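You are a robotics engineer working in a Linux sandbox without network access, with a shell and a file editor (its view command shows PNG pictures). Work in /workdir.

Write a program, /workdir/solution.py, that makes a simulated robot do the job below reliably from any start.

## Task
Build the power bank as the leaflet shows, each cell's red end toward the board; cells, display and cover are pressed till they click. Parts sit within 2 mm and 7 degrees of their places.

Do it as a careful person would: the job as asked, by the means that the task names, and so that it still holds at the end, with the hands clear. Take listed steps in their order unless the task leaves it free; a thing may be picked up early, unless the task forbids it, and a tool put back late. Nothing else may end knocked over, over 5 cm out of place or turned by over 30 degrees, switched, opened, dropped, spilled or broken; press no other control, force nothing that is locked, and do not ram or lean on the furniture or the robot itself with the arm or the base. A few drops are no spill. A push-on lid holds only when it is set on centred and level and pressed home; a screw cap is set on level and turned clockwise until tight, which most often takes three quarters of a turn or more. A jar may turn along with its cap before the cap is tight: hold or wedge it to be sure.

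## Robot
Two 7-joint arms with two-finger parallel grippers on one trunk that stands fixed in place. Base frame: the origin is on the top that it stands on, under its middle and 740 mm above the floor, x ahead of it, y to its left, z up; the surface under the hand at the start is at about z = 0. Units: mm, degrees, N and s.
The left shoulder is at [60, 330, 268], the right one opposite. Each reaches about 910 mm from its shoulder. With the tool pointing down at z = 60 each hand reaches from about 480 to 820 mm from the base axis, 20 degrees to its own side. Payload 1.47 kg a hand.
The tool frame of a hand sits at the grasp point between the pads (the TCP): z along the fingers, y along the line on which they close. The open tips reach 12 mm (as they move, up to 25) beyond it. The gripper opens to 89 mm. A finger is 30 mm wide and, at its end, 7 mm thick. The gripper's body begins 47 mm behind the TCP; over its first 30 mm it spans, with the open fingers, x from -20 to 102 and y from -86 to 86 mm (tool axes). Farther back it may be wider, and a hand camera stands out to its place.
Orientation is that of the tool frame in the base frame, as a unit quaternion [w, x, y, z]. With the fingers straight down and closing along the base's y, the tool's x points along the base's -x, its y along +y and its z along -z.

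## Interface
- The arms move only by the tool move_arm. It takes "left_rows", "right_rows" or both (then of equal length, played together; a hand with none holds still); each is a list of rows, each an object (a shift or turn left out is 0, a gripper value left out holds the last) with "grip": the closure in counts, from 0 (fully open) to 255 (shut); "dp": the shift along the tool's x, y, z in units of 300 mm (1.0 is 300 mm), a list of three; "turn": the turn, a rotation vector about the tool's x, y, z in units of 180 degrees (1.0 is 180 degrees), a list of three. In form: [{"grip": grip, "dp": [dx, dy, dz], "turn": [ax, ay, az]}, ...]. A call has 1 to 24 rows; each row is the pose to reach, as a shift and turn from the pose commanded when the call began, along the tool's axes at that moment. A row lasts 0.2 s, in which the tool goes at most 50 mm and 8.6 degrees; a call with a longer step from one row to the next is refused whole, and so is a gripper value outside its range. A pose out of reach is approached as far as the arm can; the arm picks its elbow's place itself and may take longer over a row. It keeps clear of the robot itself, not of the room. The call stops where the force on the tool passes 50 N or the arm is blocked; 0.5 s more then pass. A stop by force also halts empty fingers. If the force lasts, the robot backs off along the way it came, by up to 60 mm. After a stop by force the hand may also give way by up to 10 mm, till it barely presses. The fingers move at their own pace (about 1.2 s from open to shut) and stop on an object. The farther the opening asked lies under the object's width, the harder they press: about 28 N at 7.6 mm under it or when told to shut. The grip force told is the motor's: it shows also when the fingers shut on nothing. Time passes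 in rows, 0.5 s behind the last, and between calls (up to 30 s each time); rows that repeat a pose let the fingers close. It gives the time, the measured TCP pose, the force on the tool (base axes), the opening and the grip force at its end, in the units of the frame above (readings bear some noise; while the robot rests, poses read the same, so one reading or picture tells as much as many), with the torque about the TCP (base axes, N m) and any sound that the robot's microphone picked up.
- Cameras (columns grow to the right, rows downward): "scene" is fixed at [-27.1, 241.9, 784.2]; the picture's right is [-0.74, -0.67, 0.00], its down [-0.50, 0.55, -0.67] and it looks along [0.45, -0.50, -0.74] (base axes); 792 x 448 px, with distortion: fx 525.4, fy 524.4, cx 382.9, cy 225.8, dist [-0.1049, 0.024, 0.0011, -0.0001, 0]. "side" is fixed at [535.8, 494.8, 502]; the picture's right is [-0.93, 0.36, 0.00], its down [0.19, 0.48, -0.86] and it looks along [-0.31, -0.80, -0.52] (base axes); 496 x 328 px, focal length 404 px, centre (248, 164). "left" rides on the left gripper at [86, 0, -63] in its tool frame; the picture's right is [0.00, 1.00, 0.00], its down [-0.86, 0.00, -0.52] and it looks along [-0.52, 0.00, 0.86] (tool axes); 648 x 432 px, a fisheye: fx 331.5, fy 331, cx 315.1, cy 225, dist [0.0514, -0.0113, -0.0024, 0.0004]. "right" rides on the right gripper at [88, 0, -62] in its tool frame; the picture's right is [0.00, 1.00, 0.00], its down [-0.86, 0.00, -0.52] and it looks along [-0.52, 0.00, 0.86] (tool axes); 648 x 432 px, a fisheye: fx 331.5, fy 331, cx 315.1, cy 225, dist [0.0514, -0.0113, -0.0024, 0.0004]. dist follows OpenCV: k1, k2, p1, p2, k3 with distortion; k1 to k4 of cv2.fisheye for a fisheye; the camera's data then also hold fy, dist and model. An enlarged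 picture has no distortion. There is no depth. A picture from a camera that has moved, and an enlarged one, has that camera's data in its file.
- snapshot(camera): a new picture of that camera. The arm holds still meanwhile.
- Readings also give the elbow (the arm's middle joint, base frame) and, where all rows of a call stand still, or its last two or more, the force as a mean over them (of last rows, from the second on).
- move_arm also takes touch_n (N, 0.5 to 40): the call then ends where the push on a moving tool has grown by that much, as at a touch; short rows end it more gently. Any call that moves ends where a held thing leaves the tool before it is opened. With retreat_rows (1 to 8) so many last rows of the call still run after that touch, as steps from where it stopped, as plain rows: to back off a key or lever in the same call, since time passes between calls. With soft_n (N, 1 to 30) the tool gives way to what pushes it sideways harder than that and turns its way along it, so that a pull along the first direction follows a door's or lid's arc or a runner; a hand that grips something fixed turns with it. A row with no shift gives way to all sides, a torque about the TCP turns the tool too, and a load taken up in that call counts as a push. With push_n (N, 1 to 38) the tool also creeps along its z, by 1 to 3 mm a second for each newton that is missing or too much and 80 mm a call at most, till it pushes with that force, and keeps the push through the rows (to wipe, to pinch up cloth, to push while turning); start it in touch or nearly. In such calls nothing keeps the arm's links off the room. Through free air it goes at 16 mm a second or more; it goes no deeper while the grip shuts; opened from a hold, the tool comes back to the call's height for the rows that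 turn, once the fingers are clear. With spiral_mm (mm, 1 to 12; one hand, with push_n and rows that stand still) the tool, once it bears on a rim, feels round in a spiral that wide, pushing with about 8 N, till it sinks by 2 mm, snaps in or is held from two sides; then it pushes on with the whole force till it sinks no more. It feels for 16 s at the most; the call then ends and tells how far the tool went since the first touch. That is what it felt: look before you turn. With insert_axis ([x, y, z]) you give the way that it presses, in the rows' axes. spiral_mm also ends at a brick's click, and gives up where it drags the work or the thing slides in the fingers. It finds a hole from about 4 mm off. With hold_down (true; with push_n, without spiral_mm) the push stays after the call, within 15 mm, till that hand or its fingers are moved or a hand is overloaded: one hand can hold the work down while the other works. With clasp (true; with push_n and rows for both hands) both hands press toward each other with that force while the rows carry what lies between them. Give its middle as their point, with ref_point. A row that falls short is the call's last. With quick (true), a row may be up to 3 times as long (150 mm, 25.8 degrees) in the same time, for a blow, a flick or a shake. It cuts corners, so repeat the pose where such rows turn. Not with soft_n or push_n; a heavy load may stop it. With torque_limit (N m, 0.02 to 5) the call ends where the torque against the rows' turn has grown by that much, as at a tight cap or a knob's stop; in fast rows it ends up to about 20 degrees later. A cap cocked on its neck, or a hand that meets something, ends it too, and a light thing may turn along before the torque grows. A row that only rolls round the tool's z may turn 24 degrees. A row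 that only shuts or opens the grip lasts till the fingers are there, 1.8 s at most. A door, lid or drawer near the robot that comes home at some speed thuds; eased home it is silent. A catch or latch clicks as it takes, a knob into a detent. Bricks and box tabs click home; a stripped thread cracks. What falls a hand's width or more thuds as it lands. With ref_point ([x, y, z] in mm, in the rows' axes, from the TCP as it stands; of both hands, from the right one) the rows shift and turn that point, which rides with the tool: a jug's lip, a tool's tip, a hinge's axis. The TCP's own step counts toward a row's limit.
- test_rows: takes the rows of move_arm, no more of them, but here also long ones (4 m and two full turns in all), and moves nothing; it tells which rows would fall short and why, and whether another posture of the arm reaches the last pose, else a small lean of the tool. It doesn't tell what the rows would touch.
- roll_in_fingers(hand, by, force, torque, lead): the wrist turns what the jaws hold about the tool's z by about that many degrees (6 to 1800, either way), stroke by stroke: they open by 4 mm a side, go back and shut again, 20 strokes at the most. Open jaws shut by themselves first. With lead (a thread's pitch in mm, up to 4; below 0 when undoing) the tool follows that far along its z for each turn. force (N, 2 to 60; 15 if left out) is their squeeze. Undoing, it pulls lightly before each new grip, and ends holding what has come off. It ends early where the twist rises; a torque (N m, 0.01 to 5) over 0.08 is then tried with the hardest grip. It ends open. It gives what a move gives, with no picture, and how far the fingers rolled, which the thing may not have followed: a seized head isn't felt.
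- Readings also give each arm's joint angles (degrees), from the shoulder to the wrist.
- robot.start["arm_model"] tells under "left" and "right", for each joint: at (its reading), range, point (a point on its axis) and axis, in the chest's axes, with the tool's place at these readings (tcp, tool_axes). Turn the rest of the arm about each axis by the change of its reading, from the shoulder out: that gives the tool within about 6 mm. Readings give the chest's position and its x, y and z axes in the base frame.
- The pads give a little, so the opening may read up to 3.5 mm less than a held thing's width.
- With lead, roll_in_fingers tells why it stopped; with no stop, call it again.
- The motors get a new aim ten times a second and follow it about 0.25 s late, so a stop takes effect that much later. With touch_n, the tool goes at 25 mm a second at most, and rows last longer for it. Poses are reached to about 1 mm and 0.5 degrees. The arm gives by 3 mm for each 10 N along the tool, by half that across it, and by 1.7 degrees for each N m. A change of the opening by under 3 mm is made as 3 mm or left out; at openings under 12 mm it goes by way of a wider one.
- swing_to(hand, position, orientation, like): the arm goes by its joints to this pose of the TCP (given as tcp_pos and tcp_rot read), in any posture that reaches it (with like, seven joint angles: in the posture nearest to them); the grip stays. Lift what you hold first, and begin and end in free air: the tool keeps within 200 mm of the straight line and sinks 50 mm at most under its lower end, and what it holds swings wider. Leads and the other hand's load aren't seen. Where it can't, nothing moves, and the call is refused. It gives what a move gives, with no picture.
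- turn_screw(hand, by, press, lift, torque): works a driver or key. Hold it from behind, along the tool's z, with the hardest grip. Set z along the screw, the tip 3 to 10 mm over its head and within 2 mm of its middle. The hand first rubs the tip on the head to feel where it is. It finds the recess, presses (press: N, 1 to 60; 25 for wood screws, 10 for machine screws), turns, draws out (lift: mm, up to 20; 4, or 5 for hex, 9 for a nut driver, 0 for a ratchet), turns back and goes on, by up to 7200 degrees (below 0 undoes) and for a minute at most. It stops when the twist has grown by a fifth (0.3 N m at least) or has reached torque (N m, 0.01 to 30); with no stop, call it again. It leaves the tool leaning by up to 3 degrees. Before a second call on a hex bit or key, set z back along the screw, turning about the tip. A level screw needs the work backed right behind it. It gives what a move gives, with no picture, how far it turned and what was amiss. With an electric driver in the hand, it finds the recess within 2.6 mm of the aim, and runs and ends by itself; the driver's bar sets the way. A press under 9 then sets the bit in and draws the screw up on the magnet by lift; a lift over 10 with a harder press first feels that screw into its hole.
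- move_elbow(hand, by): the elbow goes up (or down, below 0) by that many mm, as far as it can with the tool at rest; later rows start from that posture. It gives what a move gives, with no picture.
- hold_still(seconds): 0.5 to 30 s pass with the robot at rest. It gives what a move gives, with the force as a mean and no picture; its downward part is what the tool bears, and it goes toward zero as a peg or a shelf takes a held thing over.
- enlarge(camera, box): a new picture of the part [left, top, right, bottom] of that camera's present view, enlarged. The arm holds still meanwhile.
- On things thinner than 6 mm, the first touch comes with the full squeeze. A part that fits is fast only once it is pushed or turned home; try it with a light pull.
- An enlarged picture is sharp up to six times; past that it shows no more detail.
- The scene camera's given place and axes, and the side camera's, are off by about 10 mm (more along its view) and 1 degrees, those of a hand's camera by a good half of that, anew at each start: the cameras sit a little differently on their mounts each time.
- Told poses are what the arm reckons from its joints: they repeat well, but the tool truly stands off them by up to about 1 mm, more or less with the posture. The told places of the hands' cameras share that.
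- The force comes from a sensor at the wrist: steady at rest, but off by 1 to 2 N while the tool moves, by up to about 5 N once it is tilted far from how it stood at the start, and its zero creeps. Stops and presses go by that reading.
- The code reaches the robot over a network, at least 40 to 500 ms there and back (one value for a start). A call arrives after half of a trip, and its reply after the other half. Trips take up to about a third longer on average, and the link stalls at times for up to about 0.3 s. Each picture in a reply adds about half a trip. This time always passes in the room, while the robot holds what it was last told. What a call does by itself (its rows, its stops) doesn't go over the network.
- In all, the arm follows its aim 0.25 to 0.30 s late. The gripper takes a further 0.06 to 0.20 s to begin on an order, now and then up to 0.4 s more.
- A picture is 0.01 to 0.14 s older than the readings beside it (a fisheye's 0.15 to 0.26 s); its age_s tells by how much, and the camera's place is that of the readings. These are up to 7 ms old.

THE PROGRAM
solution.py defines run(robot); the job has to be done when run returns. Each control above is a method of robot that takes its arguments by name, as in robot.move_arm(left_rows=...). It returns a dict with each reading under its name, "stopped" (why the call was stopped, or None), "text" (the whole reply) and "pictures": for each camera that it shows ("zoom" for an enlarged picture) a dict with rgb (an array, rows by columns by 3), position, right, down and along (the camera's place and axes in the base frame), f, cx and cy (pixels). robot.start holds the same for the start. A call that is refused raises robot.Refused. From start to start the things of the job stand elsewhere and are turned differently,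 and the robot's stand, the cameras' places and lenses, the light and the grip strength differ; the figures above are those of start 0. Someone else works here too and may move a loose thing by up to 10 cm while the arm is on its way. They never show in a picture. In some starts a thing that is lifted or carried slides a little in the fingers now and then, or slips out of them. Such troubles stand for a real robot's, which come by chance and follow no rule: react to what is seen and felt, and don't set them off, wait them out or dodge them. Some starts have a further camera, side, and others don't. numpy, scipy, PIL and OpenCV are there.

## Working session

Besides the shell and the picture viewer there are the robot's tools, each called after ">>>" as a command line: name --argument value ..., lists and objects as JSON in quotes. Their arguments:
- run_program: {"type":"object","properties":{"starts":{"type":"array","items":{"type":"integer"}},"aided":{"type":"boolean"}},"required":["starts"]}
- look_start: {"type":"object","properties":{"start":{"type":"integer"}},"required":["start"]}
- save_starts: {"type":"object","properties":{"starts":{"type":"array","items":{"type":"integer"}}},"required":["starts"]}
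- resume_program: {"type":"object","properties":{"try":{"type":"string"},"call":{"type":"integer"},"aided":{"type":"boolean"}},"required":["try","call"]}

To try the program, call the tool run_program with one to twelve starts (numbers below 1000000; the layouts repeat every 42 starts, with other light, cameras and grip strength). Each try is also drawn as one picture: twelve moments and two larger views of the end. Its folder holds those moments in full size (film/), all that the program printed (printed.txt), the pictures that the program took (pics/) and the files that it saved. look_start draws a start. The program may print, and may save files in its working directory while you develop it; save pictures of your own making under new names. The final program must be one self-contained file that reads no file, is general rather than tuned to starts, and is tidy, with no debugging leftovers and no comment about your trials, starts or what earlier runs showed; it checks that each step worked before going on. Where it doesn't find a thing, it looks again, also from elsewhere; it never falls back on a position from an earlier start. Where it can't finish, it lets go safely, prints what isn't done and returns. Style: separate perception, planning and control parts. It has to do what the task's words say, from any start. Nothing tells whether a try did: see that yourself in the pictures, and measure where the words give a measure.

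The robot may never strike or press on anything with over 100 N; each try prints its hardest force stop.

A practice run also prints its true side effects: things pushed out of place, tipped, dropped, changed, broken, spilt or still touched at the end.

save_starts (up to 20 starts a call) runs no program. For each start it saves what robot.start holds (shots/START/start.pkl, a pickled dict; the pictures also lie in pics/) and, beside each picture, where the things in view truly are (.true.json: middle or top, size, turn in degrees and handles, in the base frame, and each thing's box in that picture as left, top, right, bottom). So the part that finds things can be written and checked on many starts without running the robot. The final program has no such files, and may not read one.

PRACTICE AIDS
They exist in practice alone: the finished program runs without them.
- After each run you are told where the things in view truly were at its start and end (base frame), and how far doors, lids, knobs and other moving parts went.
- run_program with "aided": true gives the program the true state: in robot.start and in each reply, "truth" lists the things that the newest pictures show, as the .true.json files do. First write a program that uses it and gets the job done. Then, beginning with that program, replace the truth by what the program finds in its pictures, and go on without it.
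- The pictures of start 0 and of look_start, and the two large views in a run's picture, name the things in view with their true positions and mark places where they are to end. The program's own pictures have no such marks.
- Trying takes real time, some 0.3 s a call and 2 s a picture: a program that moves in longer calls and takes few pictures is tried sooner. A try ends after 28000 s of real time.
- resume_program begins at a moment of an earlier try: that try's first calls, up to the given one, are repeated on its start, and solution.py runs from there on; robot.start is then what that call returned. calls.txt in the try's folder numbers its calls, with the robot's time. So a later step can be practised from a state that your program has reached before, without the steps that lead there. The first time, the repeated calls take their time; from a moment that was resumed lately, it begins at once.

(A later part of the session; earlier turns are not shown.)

```bash
cd /workdir && cat src/j_task.py
```

```text
# ======================================================================== task

class Scout:
    """Finds the things with the hand camera and keeps track of where they lie."""
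    SHAPES = (CASE, COVER, CELL, BOARD, DISPLAY)
    SMALL = (BOARD, DISPLAY)
    VANTAGES = ((45, 340, 300, 0), (25, 340, 320, 45), (0, 340, 300, 0), (50, 380, 320, 35),
                (0, 340, 320, 40), (70, 330, 280, 0), (-15, 280, 280, 0))

    def __init__(self, pilot):
        self.pilot, self.hand, self.planner = pilot, pilot.hand, pilot.planner
        self.ground, self.leaflet_score = Ground(), 0.0
        self.loose = []      # the things on the bench, the case among them
        self.built = []      # the parts in the case: each shape with its place there
        self.reviews = []    # the tool poses from which troubles were looked into

    # ---- what is known

    def known(self, shape):
        return [thing for thing in self.loose if thing.shape is shape]

    @property
    def case(self):
        if not self.known(CASE):
            raise Trouble('the case is out of sight')
        return self.known(CASE)[0]

    def things(self, without=None):
        """All that lies on the bench; without the case, also without what is in it."""
        loose = [thing for thing in self.loose if thing is not without]
        return (*loose, *(Thing(shape, case.pose @ place) for case in loose if case.shape is CASE
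                          for shape, place in self.built))

    def lacking(self, shape):
        """How many things of a shape are still to be found."""
        needed = [CASE, *(part for part, _ in STEPS[len(self.built):])].count(shape)
        return max(0, needed - len(self.known(shape)) - (self.pilot.load.shape is shape))

    def looks(self, shape):
        """A shape as it looks by now."""
        return Case(self.built) if shape is CASE else shape

    # ---- looking from where the hand is

    def close_up(self, shape, place, margin, subject=None):
        """An enlarged picture of a thing that knows what else may hide it."""
        view = self.hand.zoom(apply(place, shape.outline()), margin)
        if view is not None:
            others = list(self.things(subject))
            if self.pilot.held not in (None, subject):
                others.append(self.pilot.carried)
            view.blockers += [(thing.pose, *box) for thing in others for box in thing.shape.solids()]
        return view

    def refit(self, thing):
        """Measure a thing anew. Gives None if too little of it is in view; forgets it if it is gone."""
        view, looks = self.close_up(thing.shape, thing.pose, 14, thing), self.looks(thing.shape)
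        if view is None or len(visible_edges(view, looks, thing.pose)[0]) < 50:
            return None
        fit = fit_lying(view, looks, thing.pose, 3, 3)
        if fit.good():
            thing.pose = fit.pose
        else:
            self.loose.remove(thing)
        return fit.good()

    def confirm(self, thing, unseen_too=False):
        """Measure a thing anew and make sure that it is still about where it was."""
        there = self.refit(thing)
        if not (unseen_too if there is None else there):
            raise Trouble(f'the {thing.shape.name} is not seen where it was', thing)

    def refit_held(self):
        """Measure how the held part sits in the fingers; tells whether that could be made out."""
        self.hand.settle()
        self.pilot.check_hold()
        held, guess = self.pilot.held, self.pilot.carried.pose
        fit = fit_held(self.close_up(held.shape, guess, 10, held), held.shape, guess, int(abs(held.place[1, 1]) > 0.7))
        if fit.good(0.5):
            held.place = inverse(self.hand.pose) @ fit.pose
        return fit.good(0.5)

    def vacant(self, points, shape, anywhere):
        """Which points may belong to a thing not yet found; 'anywhere' lets it lie on other things."""
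        room = self.planner.room
        things = [thing for thing in self.things() if thing.shape is shape or not anywhere]
        gaps = [thing.gap(np.c_[points[:, :2], np.full(len(points), thing.middle[2])]) for thing in things]
        if room.leaflet:
            gaps.append(room.leaflet.gap(points) + 8)
        bench = box_distance(points, np.eye(4), (*BENCH[0], -99), (*BENCH[1], 99))
        return np.min([10 - bench, room.base_gap(points) + 5, *gaps], axis=0) > 2

    def scan(self, tint_map, shapes, anywhere):
        """Seek the lacking things in a view by their colours, and check each find in a close-up."""
        for shape in filter(self.lacking, shapes):
            def allowed(points):
                return self.vacant(points, shape, anywhere)

            for guess, _ in tint_map.propose(shape, allowed, self.lacking(shape) + 2):
                if self.lacking(shape) and allowed(guess[None, :3, 3])[0]:
                    close = self.close_up(shape, guess, 18)
                    fit = fit_lying(close, self.looks(shape), guess, 8, 12 * 30 / max(30, shape.high[0]))
                    if fit.good() and (shape is not CELL or red_end_first(close, fit.pose)):
                        self.loose.append(Thing(shape, fit.pose))

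    def sweep(self, shapes, anywhere=False, spots=()):
        """Seek the lacking things from where the hand is; the small ones also round some spots and each other."""
        view = self.hand.snapshot()
        tint_map = TintMap(view)
        self.ground.add(tint_map)
        self.scan(tint_map, shapes, anywhere)
        if self.leaflet_score < 0.5:
            for place, score in tint_map.propose(LEAFLET, lambda points: points[:, 0] > 400, 1):
                if score > max(self.leaflet_score, 0.28):
                    self.planner.room.leaflet, self.leaflet_score = Thing(LEAFLET, place), score
        small = [shape for shape in shapes if shape in self.SMALL]
        for spot in [*spots, *(thing.middle for thing in self.loose if thing.shape in self.SMALL)]:
            if any(map(self.lacking, small)) and view.inside(view.project(spot), 30):
                self.scan(TintMap(self.hand.zoom([spot], 105)), small, anywhere)

    # ---- looking from elsewhere

    def find(self, shapes, leaflet_score=0.0):
        """Go from vantage to vantage until all things of these shapes are found; gives the new finds."""
        before = list(self.loose)
        tiles = [(x, y, 5) for x in range(90, 600, 160) for y in range(-400, 180, 160)]
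        for thorough, spot in itertools.product((False, True), self.VANTAGES):
            if not any(map(self.lacking, shapes)) and (thorough or self.leaflet_score >= leaflet_score):
                break
            if self.pilot.go_to_any([vantage(self.planner, *spot)], self.things()):
                self.sweep(shapes, thorough, tiles * thorough)
        missing = [shape.name for shape in shapes if self.lacking(shape)]
        if missing:
            raise Trouble('not found: ' + ', '.join(missing), weight=5)
        return [thing for thing in self.loose if thing not in before]

    def review(self, point):
        """Look at what lies round a point, from a side not yet tried, and seek there what is lacking."""
        if not self.pilot.held:
            self.pilot.open_to(OPEN, self.things())
        point = np.r_[point[:2], 10]
        tools = [tool for tool in looks_at(self.planner, self.hand.mount, self.pilot.load, point, 190)
                 if not any(near(tool, old, 25) for old in self.reviews)]
        if self.pilot.go_to_any(sorted(tools[:9], key=lambda tool: angle_between(tool, self.hand.pose)),
                                self.things()):
            self.reviews.append(self.hand.pose)
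            if any(map(self.lacking, self.SHAPES)):
                self.sweep(self.SHAPES, True, [point])
            if False in [self.refit(thing) for thing in list(self.loose) if thing.gap(point) < 50]:
                self.sweep(self.SHAPES, True, [point])

    def calibrate(self):
        """Learn how the camera sits on the hand, from views of the case from many sides."""
        case, sightings = self.case, []
        for tool in most_varied(looks_at(self.planner, self.hand.mount, self.pilot.load, case.middle, 195), 8):
            if self.pilot.go_to_any([tool], self.things()):
                view = self.close_up(CASE, case.pose, 20, case)
                fit = locate(view, CASE, case.pose, 16, 4, (9, 9, 9, 3, 3, 9))
                if fit.good():
                    sightings.append((view, fit.pose))
        if len(sightings) >= 5:
            case.pose, residual = calibrate(self.hand.camera, sightings)
            if residual < 2.5:
                self.ground, self.leaflet_score, self.loose = Ground(), 0.0, [case]
                return
        self.hand.camera.error[:] = 0
        self.loose.clear()
        raise Trouble('the views of the case disagree', weight=3)


class Builder:
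    """Takes the leaflet's steps. Each pass does what the known state asks for, so troubles only cost a pass."""
    PLAIN_GRIP = 22.0    # a part that has no grip this plain is first laid somewhere else
    PATIENCE = 14        # troubles that one step may meet
    CARRY = 22.0         # how far over its place a part is lifted or brought
    LEANS = (0, 10, 20, 30)

    def __init__(self, robot):
        self.hand, self.spare = Hand(robot, 'right'), Hand(robot, 'left')
        arm, self.spare_arm = Arm(robot.start, 'right'), Arm(robot.start, 'left')
        self.planner = Planner(arm, Room(arm.shoulder, self.spare_arm.shoulder))
        self.pilot = Pilot(self.hand, self.planner)
        self.scout = Scout(self.pilot)
        self.calibrated, self.checked_case = False, None
        self.failed_grips, self.clicks, self.silent_presses = [], 0, 0

    def build(self):
        """Tells whether all steps were done."""
        park(self.spare, self.spare_arm)
        scout, troubles, last = self.scout, 0, None
        while len(scout.built) < len(STEPS) and troubles <= self.PATIENCE:
            try:
                if last is not None:
                    self.recover(last)
                    last = None
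                if self.advance(*self.step):
                    troubles, self.failed_grips, scout.reviews = 0, [], []
            except Trouble as trouble:
                troubles, last = troubles + trouble.weight, trouble
                print(f'{self.step[0].name}: {trouble}')
        return len(scout.built) == len(STEPS)

    @property
    def step(self):
        """The next part's shape and its seat in the case; the display's seat follows the board."""
        shape, seat = STEPS[len(self.scout.built)]
        if shape is DISPLAY:
            board = self.scout.built[0][1]
            seat = flat_pose(*board[:2, 3], Case.BOARD_SEAT[2, 3], yaw_of(board)) @ Board.DISPLAY_SEAT
        return shape, seat

    def advance(self, shape, seat):
        """Do the next thing toward a step; tells whether the step is done."""
        scout = self.scout
        if not self.calibrated:
            scout.find([CASE])
            scout.calibrate()
            self.calibrated = True
            scout.find(scout.SHAPES, 0.45)
        for thing in scout.find([CASE] if self.pilot.held else scout.SHAPES):
            scout.review(thing.middle)
        if self.pilot.held:
            if self.pilot.held.shape is shape:
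                self.place(shape, seat)
            else:
                self.put_aside()
            return False
        for part in scout.known(shape):
            if self.rests_on(part, seat) and self.silent_presses < 2:
                self.press_home(part, seat)
                return True
        if shape is COVER and not scout.reviews:
            scout.review(scout.case.middle)
        self.make_case_workable()
        self.fetch(shape, seat)
        return False

    def recover(self, trouble):
        """Come clear of whatever the hand is near, and look into the trouble."""
        point = trouble.thing.middle if trouble.thing else self.hand.pose[:3, 3]
        low = self.hand.pose[2, 3] < 120
        if self.hand.pose[2, 3] < 65:
            self.pilot.back_off(self.CARRY if self.pilot.held else 35)
        if self.calibrated and (trouble.thing or low):
            self.scout.review(point)

    def finish(self):
        """Lay down what is still held and take the hand away."""
        try:
            if self.pilot.held:
                self.put_aside()
            self.pilot.go_to_any([raised(self.planner.hub, 100), self.planner.hub], self.scout.things())
        except Trouble as trouble:
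            print(trouble)

    # ---- taking

    def plan(self, thing, releases, limit, hovering=False):
        tool = self.hand.pose
        grips = [grip for grip in all_grips(thing, tool, limit) if (not hovering or near(grip.hover, tool, 25))
                 and not any(near(grip.tool, failed, 5) for failed in self.failed_grips)]
        return plan_transfer(self.planner, self.pilot.here, thing, grips, self.scout.things(thing), releases, hovering)

    def take(self, thing, releases, limit=np.inf):
        """Take a thing by a grip that suits one of releases(load); tells whether there was such a grip."""
        pilot, scout = self.pilot, self.scout
        for _ in range(3):
            plan = self.plan(thing, releases, limit)
            if plan is None:
                return False
            pilot.begin(plan.begin, scout.things())
            pilot.open_to(plan.grip.opening, scout.things())
            pilot.make(Move(plan.grip.hover, pilot.load, scout.things(), free=True))
            scout.confirm(thing)
            for other in list(scout.loose):
                if other is not thing and other.gap(apply(plan.grip.tool, (0, 0, 20))) < plan.grip.opening / 2 + 25:
                    scout.confirm(other, unseen_too=True)
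            plan = self.plan(thing, releases, limit, hovering=True)
            if plan:
                break
        else:
            raise Trouble(f'no grip of the {thing.shape.name} bears a closer look', thing)
        self.failed_grips.append(plan.grip.tool)
        pilot.close_on(thing, plan.grip)
        self.failed_grips.pop()
        scout.loose.remove(thing)
        pilot.back_off(self.CARRY)
        return True

    def fetch(self, shape, seat):
        """Take a part for its seat, first of all one that lies on the case; an awkward one is laid in the open."""
        case = self.scout.case
        parts = sorted(self.scout.known(shape), key=lambda part: distance(part.pose, case.pose @ seat))
        parts = [part for part in parts if lies_on(part, case)] or parts
        self.clicks, self.silent_presses = self.hand.clicks, 0
        for limit in (self.PLAIN_GRIP, np.inf):
            for part in parts:
                if self.take(part, lambda load: self.seat_releases(load, seat, part), limit):
                    return
            for part in parts:
                if self.shift(part, self.spare_places(part)):
                    return
        self.failed_grips.clear()
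        raise Trouble(f'there is no way to take the {shape.name}', parts[0] if parts else None, 3)

    # ---- laying things elsewhere

    def spare_places(self, thing):
        return free_places(self.planner, thing, self.scout.things(thing), self.scout.ground)

    def shift(self, thing, places):
        """Lay a thing at one of the places; tells whether there was a way to take it."""
        if not self.take(thing, lambda load: [place @ inverse(load.place) for place in places]):
            return False
        self.lay_down(places)
        return True

    def put_aside(self):
        self.lay_down(self.spare_places(self.pilot.carried))

    def lay_down(self, places):
        pilot, scout = self.pilot, self.scout
        scout.refit_held()
        if not pilot.go_to_any([raised(place @ inverse(pilot.held.place), 30) for place in places[:24]],
                               scout.things()):
            raise Trouble(f'there is no place for the {pilot.held.shape.name}')
        pilot.feel_to(raised(self.hand.pose, -34), 4.0)
        scout.loose.append(pilot.let_go())
        scout.confirm(scout.loose[-1])

    def make_case_workable(self):
        """Lay the case elsewhere if the hand has no room to work at it."""
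        case = self.scout.case
        if self.checked_case is None or distance(self.checked_case, case.pose) > 10:
            if not any(workable(self.planner, case.pose, lean) for lean in (0, self.LEANS[-1])):
                places = (place for place in self.spare_places(case)[:60] if workable(self.planner, place, 0))
                self.shift(case, list(itertools.islice(places, 6)))
            self.checked_case = self.scout.case.pose

    # ---- building in

    def seat_releases(self, load, seat, part=None):
        return seat_releases(self.planner, load, self.scout.case.pose @ seat, self.scout.things(part))

    def place(self, shape, seat):
        """Bring the held part over its seat, line it up by sight, lower it and let go."""
        pilot, scout = self.pilot, self.scout
        if not any(self.lower(shape, seat) for _ in range(3)):
            self.begin_anew(f'the {shape.name} does not go down into its seat')
        part = pilot.let_go()
        part.pose = scout.case.pose @ raised(seat, shape.proud)
        scout.loose.append(part)
        scout.confirm(part)
        if shape is not COVER:
            scout.confirm(scout.case)
        if not self.rests_on(part, seat):
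            raise Trouble(f'the {shape.name} lies askew', part)

    def lower(self, shape, seat):
        """One attempt to lower the held part onto its seat; tells whether it got there."""
        pilot, scout = self.pilot, self.scout
        # The cover would hide the case, so it stops beside it for the look.
        asides = np.outer((72, -72) if shape is COVER else (0,), scout.case.pose[:3, 1])
        stops = [raised(shifted(tool, aside), self.CARRY) for tool in self.seat_releases(pilot.held, seat)
                 for aside in asides]
        if not pilot.go_to_any(stops, scout.things()):
            self.begin_anew(f'there is no way to the seat of the {shape.name}')
        self.look_at_held()
        scout.confirm(scout.case)
        pilot.make(Move(raised(self.release(seat), 8), pilot.held, scout.things(), free=shape is COVER))
        self.look_at_held()
        if shape is not COVER:
            scout.confirm(scout.case)
        release = self.release(seat)
        pilot.slide(raised(release, 4), 3.0)
        return pilot.feel_to(raised(release, -0.3), 4.0, 1.5) < 2.8

    def begin_anew(self, reason):
        """Lay the held part aside, so that it can be taken in a better way."""
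        self.put_aside()
        raise Trouble(reason, self.scout.case)

    def look_at_held(self):
        if not self.scout.refit_held():
            self.begin_anew(f'the {self.pilot.held.shape.name} does not sit in the fingers as it should')

    def release(self, seat):
        releases = self.seat_releases(self.pilot.held, seat)
        if not releases:
            self.begin_anew('the fingers have no room at the seat')
        return min(releases, key=lambda tool: angle_between(tool, self.hand.pose))

    def rests_on(self, part, seat):
        off = difference(self.scout.case.pose @ seat, part.pose)
        off[2] -= np.clip(off[2], 0, part.shape.proud)
        return np.all(np.abs(off) <= part.shape.play)

    def press_home(self, part, seat):
        """Press a resting part with the shut finger tips until it clicks, and count it as built in."""
        scout, shape = self.scout, part.shape
        found_home = self.silent_presses and difference(scout.case.pose @ seat, part.pose)[2] < shape.proud / 3
        if shape.presses and not found_home:
            self.press(Thing(shape, scout.case.pose @ raised(seat, shape.proud)))
            if self.hand.clicks == self.clicks:
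                self.silent_presses += 1
                raise Trouble(f'the {shape.name} did not click', part)
        self.clicks, self.silent_presses = self.hand.clicks, 0
        scout.loose.remove(part)
        scout.built.append((shape, inverse(scout.case.pose) @ part.pose if shape is BOARD else seat))

    def press(self, part):
        """Press straight down on a part, harder each time, until there is a click."""
        pilot, hand, shape = self.pilot, self.hand, part.shape
        hand.set_width(0)
        if not any(pilot.go_to_any([raised(tool, 12) for tool in press_poses(part, hand.pose, lean)],
                                   self.scout.things()) for lean in self.LEANS):
            raise Trouble(f'there is no way to press the {shape.name}', part, 3)
        touching = raised(hand.pose, -12)
        for force in shape.presses:
            pilot.slide(raised(touching, 3), 5.0)
            pilot.feel_to(raised(touching, -3 - shape.proud - 0.35 * force), force, 1.5)
            if hand.clicks > self.clicks:
                break
        pilot.slide(raised(touching, 35), 10.0)


def run(robot):
    builder = Builder(robot)
    try:
        done = builder.build()
    finally:
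        builder.finish()
    left = [shape.name for shape, _ in STEPS[len(builder.scout.built):]]
    print('The power bank is built.' if done else 'Not built in: ' + ', '.join(left))
```

```bash
cd /workdir && cat src/h_grips.py src/i_hand.py; cat dev.py build.sh lg.sh
```

```text
@dataclass(eq=False)
class Grip:
    """A tool pose that takes a part, and where the part then is in the tool frame."""
    hold: Hold
    tool: np.ndarray
    place: np.ndarray
    opening: float
    cost: float

    @property
    def hover(self):
        return nudged(self.tool, (0, 0, -55, 0, 0, 0))


def all_grips(thing, tool_now, limit):
    """The grips of a thing up to a cost, the plainest first; of equals, the one that the tool turns less for."""
    grips = []
    for hold in thing.shape.holds:
        back, across = pose((0, 0, -tip_reach(hold.width))), rot('z', hold.turn)
        askew = [(thing.pose @ pose(rotation=rot('x', roll) @ rot('z', skew)),
                  abs(roll) * (1 if roll in thing.shape.rolls else 5) + 2 * abs(skew), abs(skew) / 12)
                 for roll in hold.rolls for skew in hold.skews]
        for pitch, flip in itertools.product(np.arange(-hold.pitch, hold.pitch + 1, 10), (0, 180)):
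            lean = rot('y', pitch)
            rotation = across @ lean @ rot('z', flip) @ DOWN
            # A leaning finger holds with its lower corner, which therefore comes near the middle.
            corner = 15 * np.sign(pitch) * (max(0.0, 1 - abs(pitch) / 40) * np.eye(3)[0] - lean[:, 0])
            sink = min(0.07 * abs(pitch), 2.4) * (thing.shape.low[2] < 0)
            for (rank, level), offset in itertools.product(enumerate(hold.levels), hold.offsets):
                tool = pose(across @ (corner + (offset, 0, level - sink)), rotation) @ back
                cost = hold.cost + 0.4 * abs(offset - hold.offsets[0]) + 0.6 * abs(pitch) + 5 * rank
                place = inverse(tool)
                grips += [Grip(hold, part @ tool, place, hold.width + 2 * (play + wider), cost + more + tight)
                          for part, more, wider in askew for play, tight in ((5.5, 0), (2.7, 7))
                          if cost + more + tight <= limit]
    return sorted(grips, key=lambda grip: grip.cost - grip.tool[:3, 0] @ tool_now[:3, 0])


def clear_grips(planner, grips, others):
    """Those of the grips for which the hand has room, each with the swivels that reach it."""
    for first in range(0, len(grips), 120):
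        batch, found = grips[first:first + 120], []
        for opening in {grip.opening for grip in batch}:
            group, load = [grip for grip in batch if grip.opening == opening], Load(opening)
            margins = planner.hand_margins(np.array([grip.tool for grip in group]), load, others)[0]
            group = list(itertools.compress(group, margins.min(axis=1) >= 0))
            if group:
                found += zip(group, planner.reachable(np.array([grip.tool for grip in group]), load))
        yield from sorted((entry for entry in found if entry[1].any()), key=lambda entry: batch.index(entry[0]))


def release_width(width):
    return width + 4.5


def seat_releases(planner, load, seat, things):
    """Tool poses from which the held part can be let go onto its seat, the gentlest first."""
    shape, found = load.shape, []
    falls = np.arange(0, shape.drop + 0.1, 0.5)
    for roll in shape.rolls:
        tools = np.array([seat @ pose((0, 0, shape.proud + fall), rot('x', roll)) @ inverse(load.place)
                          for fall in falls])
        clear = planner.hand_margins(tools, Load(release_width(load.width)), things)[0].min(axis=1) >= 0
        if clear.any():
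            found.append((falls[clear][0] + 0.5 * abs(roll), tools[clear][0]))
    return [tool for _, tool in sorted(found, key=lambda entry: entry[0])]


def free_places(planner, thing, others, ground):
    """Poses at which a thing could lie well in reach and well apart from the others; on even ground first."""
    shape, spots = thing.shape, np.mgrid[160:460:20, -330:30:20].reshape(2, -1).T
    radii = np.linalg.norm(spots - planner.arm.shoulder[:2], axis=1)
    footprint = patch('', (shape.low[0] - 4, shape.high[0] + 4), (shape.low[1] - 12, shape.high[1] + 12), 0, (13, 5))[1]
    found = []
    for (x, y), turn in itertools.product(spots[(radii > 280) & (radii < 440)], (0, 30, -30, 60, -60, 90, -90, 180)):
        place = flat_pose(x, y, 1.5 - shape.low[2], yaw_of(thing.pose) + turn)
        points = apply(place, footprint)
        if all(other.gap(points).min() > 12 for other in others) and planner.room.gap(points).min() > 70:
            evenness = ground.evenness(points[thing.gap(points) > 10])
            found.append((distance(place, thing.pose) + 0.3 * abs(turn) - 3000 * min(evenness, 0.97), place))
    return [place for _, place in sorted(found, key=lambda entry: entry[0])]


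def lies_on(part, case):
    """Whether some of a part is over the case."""
    points = apply(inverse(case.pose), np.r_[part.outline(), [part.middle]])
    return bool(np.any(np.all(np.abs(points[:, :2]) < np.array(case.shape.high[:2]) - 2, axis=1)))


def pick_moves(thing, grip, others):
    empty, held = Load(grip.opening), Load(grip.hold.width, thing.shape, grip.place)
    return [Move(grip.hover, empty, (thing, *others), free=True), Move(grip.tool, empty, others),
            Move(grip.hover, held, others)]


def place_moves(load, release, others):
    return [Move(raised(release, 40), load, others, free=True), Move(release, load, others)]


@dataclass
class Transfer:
    begin: Beginning
    grip: Grip
    release: np.ndarray


def plan_transfer(planner, here, thing, grips, others, releases, hovering):
    """A way to take a thing by one of the grips and bring it to one of releases(load).

    A hand that hovers already keeps its posture, and may use up some of the margins left for the unforeseen."""
    tried, slack = [], 5.0 * hovering
    for grip, swivels in clear_grips(planner, grips, others):
        if sum(angle_between(grip.tool, tool) < 1 for tool in tried) >= 2:
            continue
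        load = Load(grip.hold.width, thing.shape, grip.place)
        goals = releases(load)[:24]
        if len(goals):
            goals = list(itertools.compress(goals, planner.reachable(np.array(goals), load).any(axis=1)))[:3]
        if not goals:
            continue
        for begin in [here] if hovering else planner.beginnings(here, swivels):
            angles = planner.rehearse(begin.angles, begin.tool, pick_moves(thing, grip, others), slack)
            for goal in goals if angles is not None else ():
                if planner.rehearse(angles, grip.hover, place_moves(load, goal, others), slack) is not None:
                    return Transfer(begin, grip, goal)
        tried.append(grip.tool)
        if len(tried) > 30:
            break
    return None


def press_poses(thing, tool_now, lean):
    """Tool poses that put the shut finger tips on the middle of a part; along it and least turned first.

    A leaning hand presses with the lower corner of its tips."""
    top = thing.pose @ pose((0, 0, thing.shape.high[2]))
    tools = [top @ pose(rotation=rot('z', turn) @ rot('y', pitch) @ DOWN) @ pose((15 * np.sign(pitch), 0, -tip_reach(0)))
             for turn in range(0, 360, 30) for pitch in {lean, -lean}]
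    return sorted(tools, key=lambda tool: -tool[:3, 0] @ tool_now[:3, 0] - 9 * abs(tool[:3, 0] @ top[:3, 0]))


def workable(planner, place, lean):
    """Whether the hand can bring every part to a case at this pose and press it, leaning no more than so."""
    for shape, seat in STEPS:
        part = Thing(shape, place @ seat)
        grips = all_grips(part, planner.hub, 0.6 * lean + 1)
        if (next(clear_grips(planner, grips, ()), None) is None
                or not planner.reachable(np.array(press_poses(part, planner.hub, lean)), Load(0)).any()):
            return False
    return True


def look_pose(mount, point, distance_mm, heading, pitch=0.0, roll=0.0):
    """The tool pose from which the camera (at 'mount' in the tool frame) has a point in its middle."""
    rotation = rot('z', heading) @ DOWN @ rot('y', pitch) @ rot('x', roll)
    return pose(point - rotation @ apply(mount, (0, 0, distance_mm)), rotation)


def looks_at(planner, mount, load, point, distance_mm):
    """The tool poses in reach from which the camera sees a point; the plainest first."""
    tools = np.array([look_pose(mount, point, distance_mm, 180 + planner.bearing(point) + turn, pitch, roll)
                      for pitch, roll in ((0, 0), (20, 0), (5, 20), (5, -20), (-15, 0), (35, 0))
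                      for turn in (0, 35, -35, 70, -70, 105, -105, 140, -140)])
    return tools[planner.reachable(tools, load).any(axis=1)]


def most_varied(tools, count):
    """Some of the tool poses that differ most in their turn, in the order of their headings."""
    chosen = list(tools[:1])
    while len(chosen) < min(count, len(tools)):
        ways = np.array([np.r_[tool[:3, 0], 3 * tool[:3, 2]] for tool in (*chosen, *tools)])
        gaps = np.linalg.norm(ways[len(chosen):, None] - ways[:len(chosen)], axis=-1).min(axis=1)
        chosen.append(tools[gaps.argmax()])
    return sorted(chosen, key=lambda tool: wrap(course_of(tool)[3] - course_of(tools[0])[3]))


def vantage(planner, bearing, radius, height, pitch):
    """A tool pose high over the bench, with the camera on the side away from the arm's base."""
    x, y, _ = planner.arm.shoulder + rot('z', bearing) @ (radius, 0, 0)
    return pose((x, y, height), rot('z', bearing + 180) @ DOWN @ rot('y', pitch))


# ======================================================================== control

class Trouble(Exception):
    """Something didn't go as planned; the step begins again with a fresh look, at the thing if one is named."""

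    def __init__(self, message, thing=None, weight=1):
        super().__init__(message)
        self.thing, self.weight = thing, weight


class Hand:
    """One hand with its camera: its last readings, its moves and its pictures."""

    def __init__(self, robot, side):
        self.robot, self.side = robot, side
        self.camera, self.clicks, self.settled = Camera(), 0, True
        self._read(robot.start)
        self.lens = View(robot.snapshot(camera=side)['pictures'][side], self.camera)
        self.mount = inverse(self.pose) @ self.lens.told

    def _read(self, reply):
        w, x, y, z = reply[self.side + '_tcp_rot']
        self.pose = pose(reply[self.side + '_tcp_pos'], Rotation.from_quat((x, y, z, w)).as_matrix())
        self.angles = np.array(reply[self.side + '_joint angles'], float)
        self.force = np.array(reply[self.side + '_wrist_force'], float)
        self.width, self.stopped = reply[self.side + '_width'], reply['stopped']
        self.clicks += any(word in str(reply.get('heard')) for word in ('snap', 'click'))

    def _call(self, control, **arguments):
        self.settled = False
        try:
            self._read(control(**arguments))
        except self.robot.Refused as refusal:
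            raise Trouble(f'the robot refused a move: {refusal}') from None

    def _rows(self, rows, **options):
        self._call(self.robot.move_arm, **{self.side + '_rows': rows}, **options)

    def run(self, path, **options):
        """Go along tool poses that begin at the present one; tells whether nothing stopped the hand."""
        for first in range(1, len(path), 24):
            goals = path[first:first + 24]
            steps = [difference(self.pose, goal) for goal in goals]
            self._rows([{'dp': (step[:3] / 300).tolist(), 'turn': (step[3:] / 180).tolist()} for step in steps],
                       **options)
            if self.stopped or distance(self.pose, goals[-1]) > 8 or angle_between(self.pose, goals[-1]) > 4:
                return False
        return True

    def set_width(self, width):
        self._rows([{'grip': int(np.clip(round(255 * (1 - width / OPEN)), 0, 255))}])

    def swing(self, tool, angles):
        x, y, z, w = Rotation.from_matrix(tool[:3, :3]).as_quat().tolist()
        self._call(self.robot.swing_to, hand=self.side, position=tool[:3, 3].tolist(),
                   orientation=[w, x, y, z], like=angles.tolist())

    def settle(self):
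        if not self.settled:
            self._call(self.robot.hold_still, seconds=0.5)
            self.settled = True

    def _view(self, picture):
        view, half, tip = View(picture, self.camera), self.width / 2, tip_reach(self.width)
        for sign in (-1, 1):
            for inner, outer, low, high in ((1.2, 13, -40, tip + 1), (1.2, 36, -60, tip - 30)):
                ys = sorted((sign * (half + inner), sign * (half + outer)))
                view.blockers.append((self.pose, (-16.5, ys[0], low), (16.5, ys[1], high)))
        view.blockers.append((self.pose, (-21, -60, -120), (21, 60, -44)))
        return view

    def snapshot(self):
        self.settle()
        return self._view(self.robot.snapshot(camera=self.side)['pictures'][self.side])

    def zoom(self, points, margin=6.0):
        """An enlarged picture round some points, which has 'margin' mm to spare; None if they're out of view."""
        self.settle()
        eye = nudged(self.pose @ self.mount, self.camera.error)
        pixels = self.lens.project(points, eye)
        spare = margin * self.lens.focal[0] / np.linalg.norm(np.mean(points, axis=0) - eye[:3, 3])
        low, high = np.maximum(pixels.min(axis=0) - spare, 0), np.minimum(pixels.max(axis=0) + spare, self.lens.size)
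        if np.any(high - low < 8):
            return None
        size = np.minimum(max(108, *(high - low)), self.lens.size)
        corner = np.clip((low + high - size) / 2, 0, self.lens.size - size)
        box = np.r_[corner, corner + size].tolist()
        return self._view(self.robot.enlarge(camera=self.side, box=box)['pictures']['zoom'])


def park(hand, arm):
    """Raise the hand that isn't needed and swing it out to its own side."""
    begin = course_of(hand.pose)
    away = begin[:2] - arm.shoulder[:2]
    bearing, goal = np.degrees(np.arctan2(away[1], away[0])), 25.0
    courses = [begin, np.r_[begin[:2] - 40 * unit(away), max(begin[2], 380), begin[3:]]]
    for share in (0.33, 0.67, 1):
        turn = share * (goal - bearing)
        radius = (1 - share) * (np.linalg.norm(away) - 40) + share * 330
        place = arm.shoulder + rot('z', bearing + turn) @ (radius, 0, 0)
        courses.append(np.r_[place[:2], 400, begin[3] + turn, 0, 0])
    return hand.run(path_through(courses))


class Pilot:
    """Moves the working hand along planned ways and knows what it holds."""

    def __init__(self, hand, planner):
        self.hand, self.planner = hand, planner
        self.held = None

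    @property
    def load(self):
        return self.held or Load(self.hand.width)

    @property
    def carried(self):
        return Thing(self.held.shape, self.hand.pose @ self.held.place)

    @property
    def here(self):
        return Beginning(self.hand.angles, self.hand.pose)

    def make(self, move):
        hand = self.hand
        found = (self.planner.path_for(hand.angles, hand.pose, move)
                 or self.planner.path_for(hand.angles, hand.pose, move, slack=5))
        if found is None:
            raise Trouble('there is no clear way')
        self.follow(found[0])

    def follow(self, path):
        arrived = self.hand.run(path)
        self.check_hold()
        if not arrived:
            raise Trouble(self.hand.stopped or 'the arm fell short')

    def slide(self, goal, stride):
        self.follow(straight_path(self.hand.pose, goal, stride))

    def begin(self, begin, things):
        if begin.swing:
            self.make(Move(begin.tool, self.load, things, free=True))
            self.hand.swing(begin.tool, begin.angles)
            self.check_hold()

    def go_to_any(self, goals, things):
        """Go through free air to the first of these tool poses that can be reached; tells whether one could."""
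        choices = [[Move(goal, self.load, things, free=True)] for goal in goals]
        found = self.planner.first_possible(self.here, choices)
        if found:
            self.begin(found[0], things)
            self.make(choices[found[1]][0])
        return found is not None

    def open_to(self, width, things):
        """Move the empty fingers; where they have no room for that, over the middle of the bench."""
        if abs(self.hand.width - width) > 1.5:
            if self.planner.hand_margins(self.hand.pose, Load(width), things)[0].min() < -1:
                self.make(Move(self.planner.hub, self.load, things, free=True))
            self.hand.set_width(width)

    def feel_to(self, goal, force, stride=2.0):
        """Go straight toward a pose until something is touched; tells how many mm are left."""
        self.hand.run(straight_path(self.hand.pose, goal, stride), touch_n=force)
        self.check_hold()
        return distance(self.hand.pose, goal) if self.hand.stopped else 0.0

    def back_off(self, length=45.0):
        """Draw the hand back: along the fingers if it is empty, straight up if it holds something."""
        tool = self.hand.pose
        self.slide(raised(tool, length) if self.held else nudged(tool, (0, 0, -length, 0, 0, 0)), 12.0)

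    def holds(self, width):
        return -3.5 < self.hand.width - width < 2.0

    def close_on(self, thing, grip):
        """From near the hover pose: go down round the thing and shut the fingers on it."""
        hand, approach = self.hand, [nudged(grip.tool, (0, 0, -back, 0, 0, 0)) for back in (37, 22)]
        if abs(hand.width - grip.opening) > 1.5:
            hand.set_width(grip.opening)
        self.follow(path_through(courses_through(hand.pose, *approach), 12.0))
        if self.feel_to(grip.tool, 4.0, 2.5) > 2.5:
            raise Trouble(f'the fingers met something on the way to the {thing.shape.name}', thing)
        reached = hand.pose
        hand.set_width(grip.hold.width - 9)
        if not self.holds(grip.hold.width):
            shut = hand.width
            hand.set_width(grip.opening)
            raise Trouble(f'the fingers shut at {shut:.0f} mm, not on the {thing.shape.name}', thing)
        short = difference(reached, grip.tool)[:3] * (1, 0, 1)
        self.held = Load(grip.hold.width, thing.shape, shifted(grip.place, short))

    def check_hold(self):
        if self.held and not self.holds(self.held.width):
            lost, self.held = self.carried, None
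            raise Trouble(f'the {lost.shape.name} slipped out of the fingers', lost)

    def let_go(self):
        """Open the fingers a little and draw them back; gives the thing as it was left."""
        thing = self.carried
        self.hand.set_width(release_width(self.held.width))
        self.held = None
        self.back_off()
        return thing


# ---- development logging
import pickle, time, traceback, sys
np.set_printoptions(precision=1, suppress=True, linewidth=200)
LOG, FITS, CALLS = open('log.txt', 'w'), [], [0, -1]
def log(*a): print(*a, file=LOG, flush=True)
def ps(p): return '(%.1f %.1f %.1f | %.1f %.1f %.1f)' % (*p[:3, 3], *Rotation.from_matrix(p[:3, :3]).as_euler('xyz', degrees=True))
_print = print
def print(*a, **k):
    _print(*a, **k)
    if not k: _print('!!', *a, file=LOG, flush=True)
class Spy:
    def __init__(s, r): s.r, s.start, s.Refused = r, r.start, r.Refused
    def __getattr__(s, n):
        def f(**k):
            CALLS[0] += 1; CALLS[1] += n in ('snapshot', 'enlarge')
            r = getattr(s.r, n)(**k)
            if n in ('move_arm', 'swing_to', 'hold_still'):
                rows = k.get('right_rows') or []
                log('  #%d %s' % (CALLS[0], n), len(rows), {a: b for a, b in k.items() if a.endswith('_n')}, 'grip %s' % rows[0]['grip'] if rows and 'grip' in rows[0] else '',
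                    np.array(r['right_tcp_pos']), 'w', r['right_width'], 'F', np.array(r['right_wrist_force']), r.get('heard') or '', (r['stopped'] or '')[:75].replace('(right hand): the force on the tool changed by as much as was asked','TOUCH')[:60], np.round(r['right_joint angles']).astype(int) if len(rows) > 8 or n == 'swing_to' else '', k.get('like', '') and np.round(k['like']))
            return r
        return f
SCOUT, _si = [], Scout.__init__
def _init(s, p): _si(s, p); SCOUT.append(s)
Scout.__init__ = _init
_hv = Hand._view
def _view(self, picture):
    v = _hv(self, picture); v.call, v.tool, v.width = CALLS[1], self.pose, self.width
    v.meta = {k: x for k, x in picture.items() if k != 'rgb'}
    if v.model: log('  snapshot p%d' % v.call, ps(self.pose))
    return v
Hand._view = _view
_locate = locate
def locate(view, shape, guess, span, turn, spread=None, axis=2):
    f = _locate(view, shape, guess, span, turn, spread, axis); who = sys._getframe(1).f_code.co_name; who = sys._getframe(3).f_code.co_name if who == 'plainest' else who
    if view is not None:
        FITS.append(dict(content=[(s.name, p) for s, p in SCOUT[0].built], call=view.call, meta=view.meta, tool=view.tool, width=view.width, error=view.camera.error.copy(), blockers=view.blockers, shape=shape.name,
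                         guess=guess, span=span, turn=turn, spread=spread, axis=axis, pose=f.pose, q=f.quality, n=f.count, who=who))
    log('  fit p%s %s %s span %d q %.2f n %d' % (getattr(view, 'call', None), who, shape.name, span, f.quality, f.count), ps(f.pose), 'd', difference(guess, f.pose))
    return f
_cal = calibrate
def calibrate(camera, sightings):
    r = _cal(camera, sightings); log('calibrated', len(sightings), np.round(camera.error, 2).tolist(), ps(r[0]), 'residual %.2f' % r[1]); return r
def traced(cls, name, show=lambda s, a, r: ''):
    f = getattr(cls, name)
    def g(s, *a, **k):
        t = time.process_time(); log('>', name, *[x.name if isinstance(x, Shape) else x.shape.name + ps(x.pose) for x in a if isinstance(x, (Shape, Thing))])
        r = f(s, *a, **k); log('<', name, '%.1fs' % (time.process_time() - t), show(s, a, r)); return r
    setattr(cls, name, g)
traced(Builder, 'plan', lambda s, a, r: r and 'cost %.0f open %.1f swing %s %s' % (r.grip.cost, r.grip.opening, r.begin.swing, ps(r.grip.tool)))
for n in ('fetch', 'place', 'press_home', 'lay_down', 'shift'): traced(Builder, n)
traced(Scout, 'review')
traced(Scout, 'sweep', lambda s, a, r: 'leaflet %.2f %s' % (s.leaflet_score, s.planner.room.leaflet and ps(s.planner.room.leaflet.pose)))
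_ro = Builder.rests_on
def rests_on(s, part, seat):
    r = _ro(s, part, seat); d = difference(s.scout.case.pose @ seat, part.pose)
    if np.linalg.norm(d[:3]) < 20: log('rests_on', part.shape.name, d, r)
    return r
Builder.rests_on = rests_on
_run = run
def run(robot):
    try: _run(Spy(robot))
    except Exception: print(traceback.format_exc()[-1500:])
    finally: pickle.dump(FITS, open('fits.pkl', 'wb')); _print('calls', CALLS[0], 'pictures', CALLS[1] + 1, 'cpu %.0f' % time.process_time())
cat src/[a-i]_*.py > tmp/core.py; cat src/[a-z]_*.py > tmp/full.py
if [ "$1" = final ]; then cp tmp/full.py solution.py; else cat tmp/full.py ${1:-dev.py} > solution.py; fi
python3 -m py_compile solution.py
# usage: lg.sh run_start from to  (compact log)
grep -v "^  #.*\(move_arm [0-9]* {}  \|hold_still\)" runs/$1/log.txt | grep -v "^< \(fetch\|place\|press_home\|lay_down\|shift\)\|^> plan\|^> sweep" | cut -c1-${4:-170} | sed -n "$2,$3p"
```

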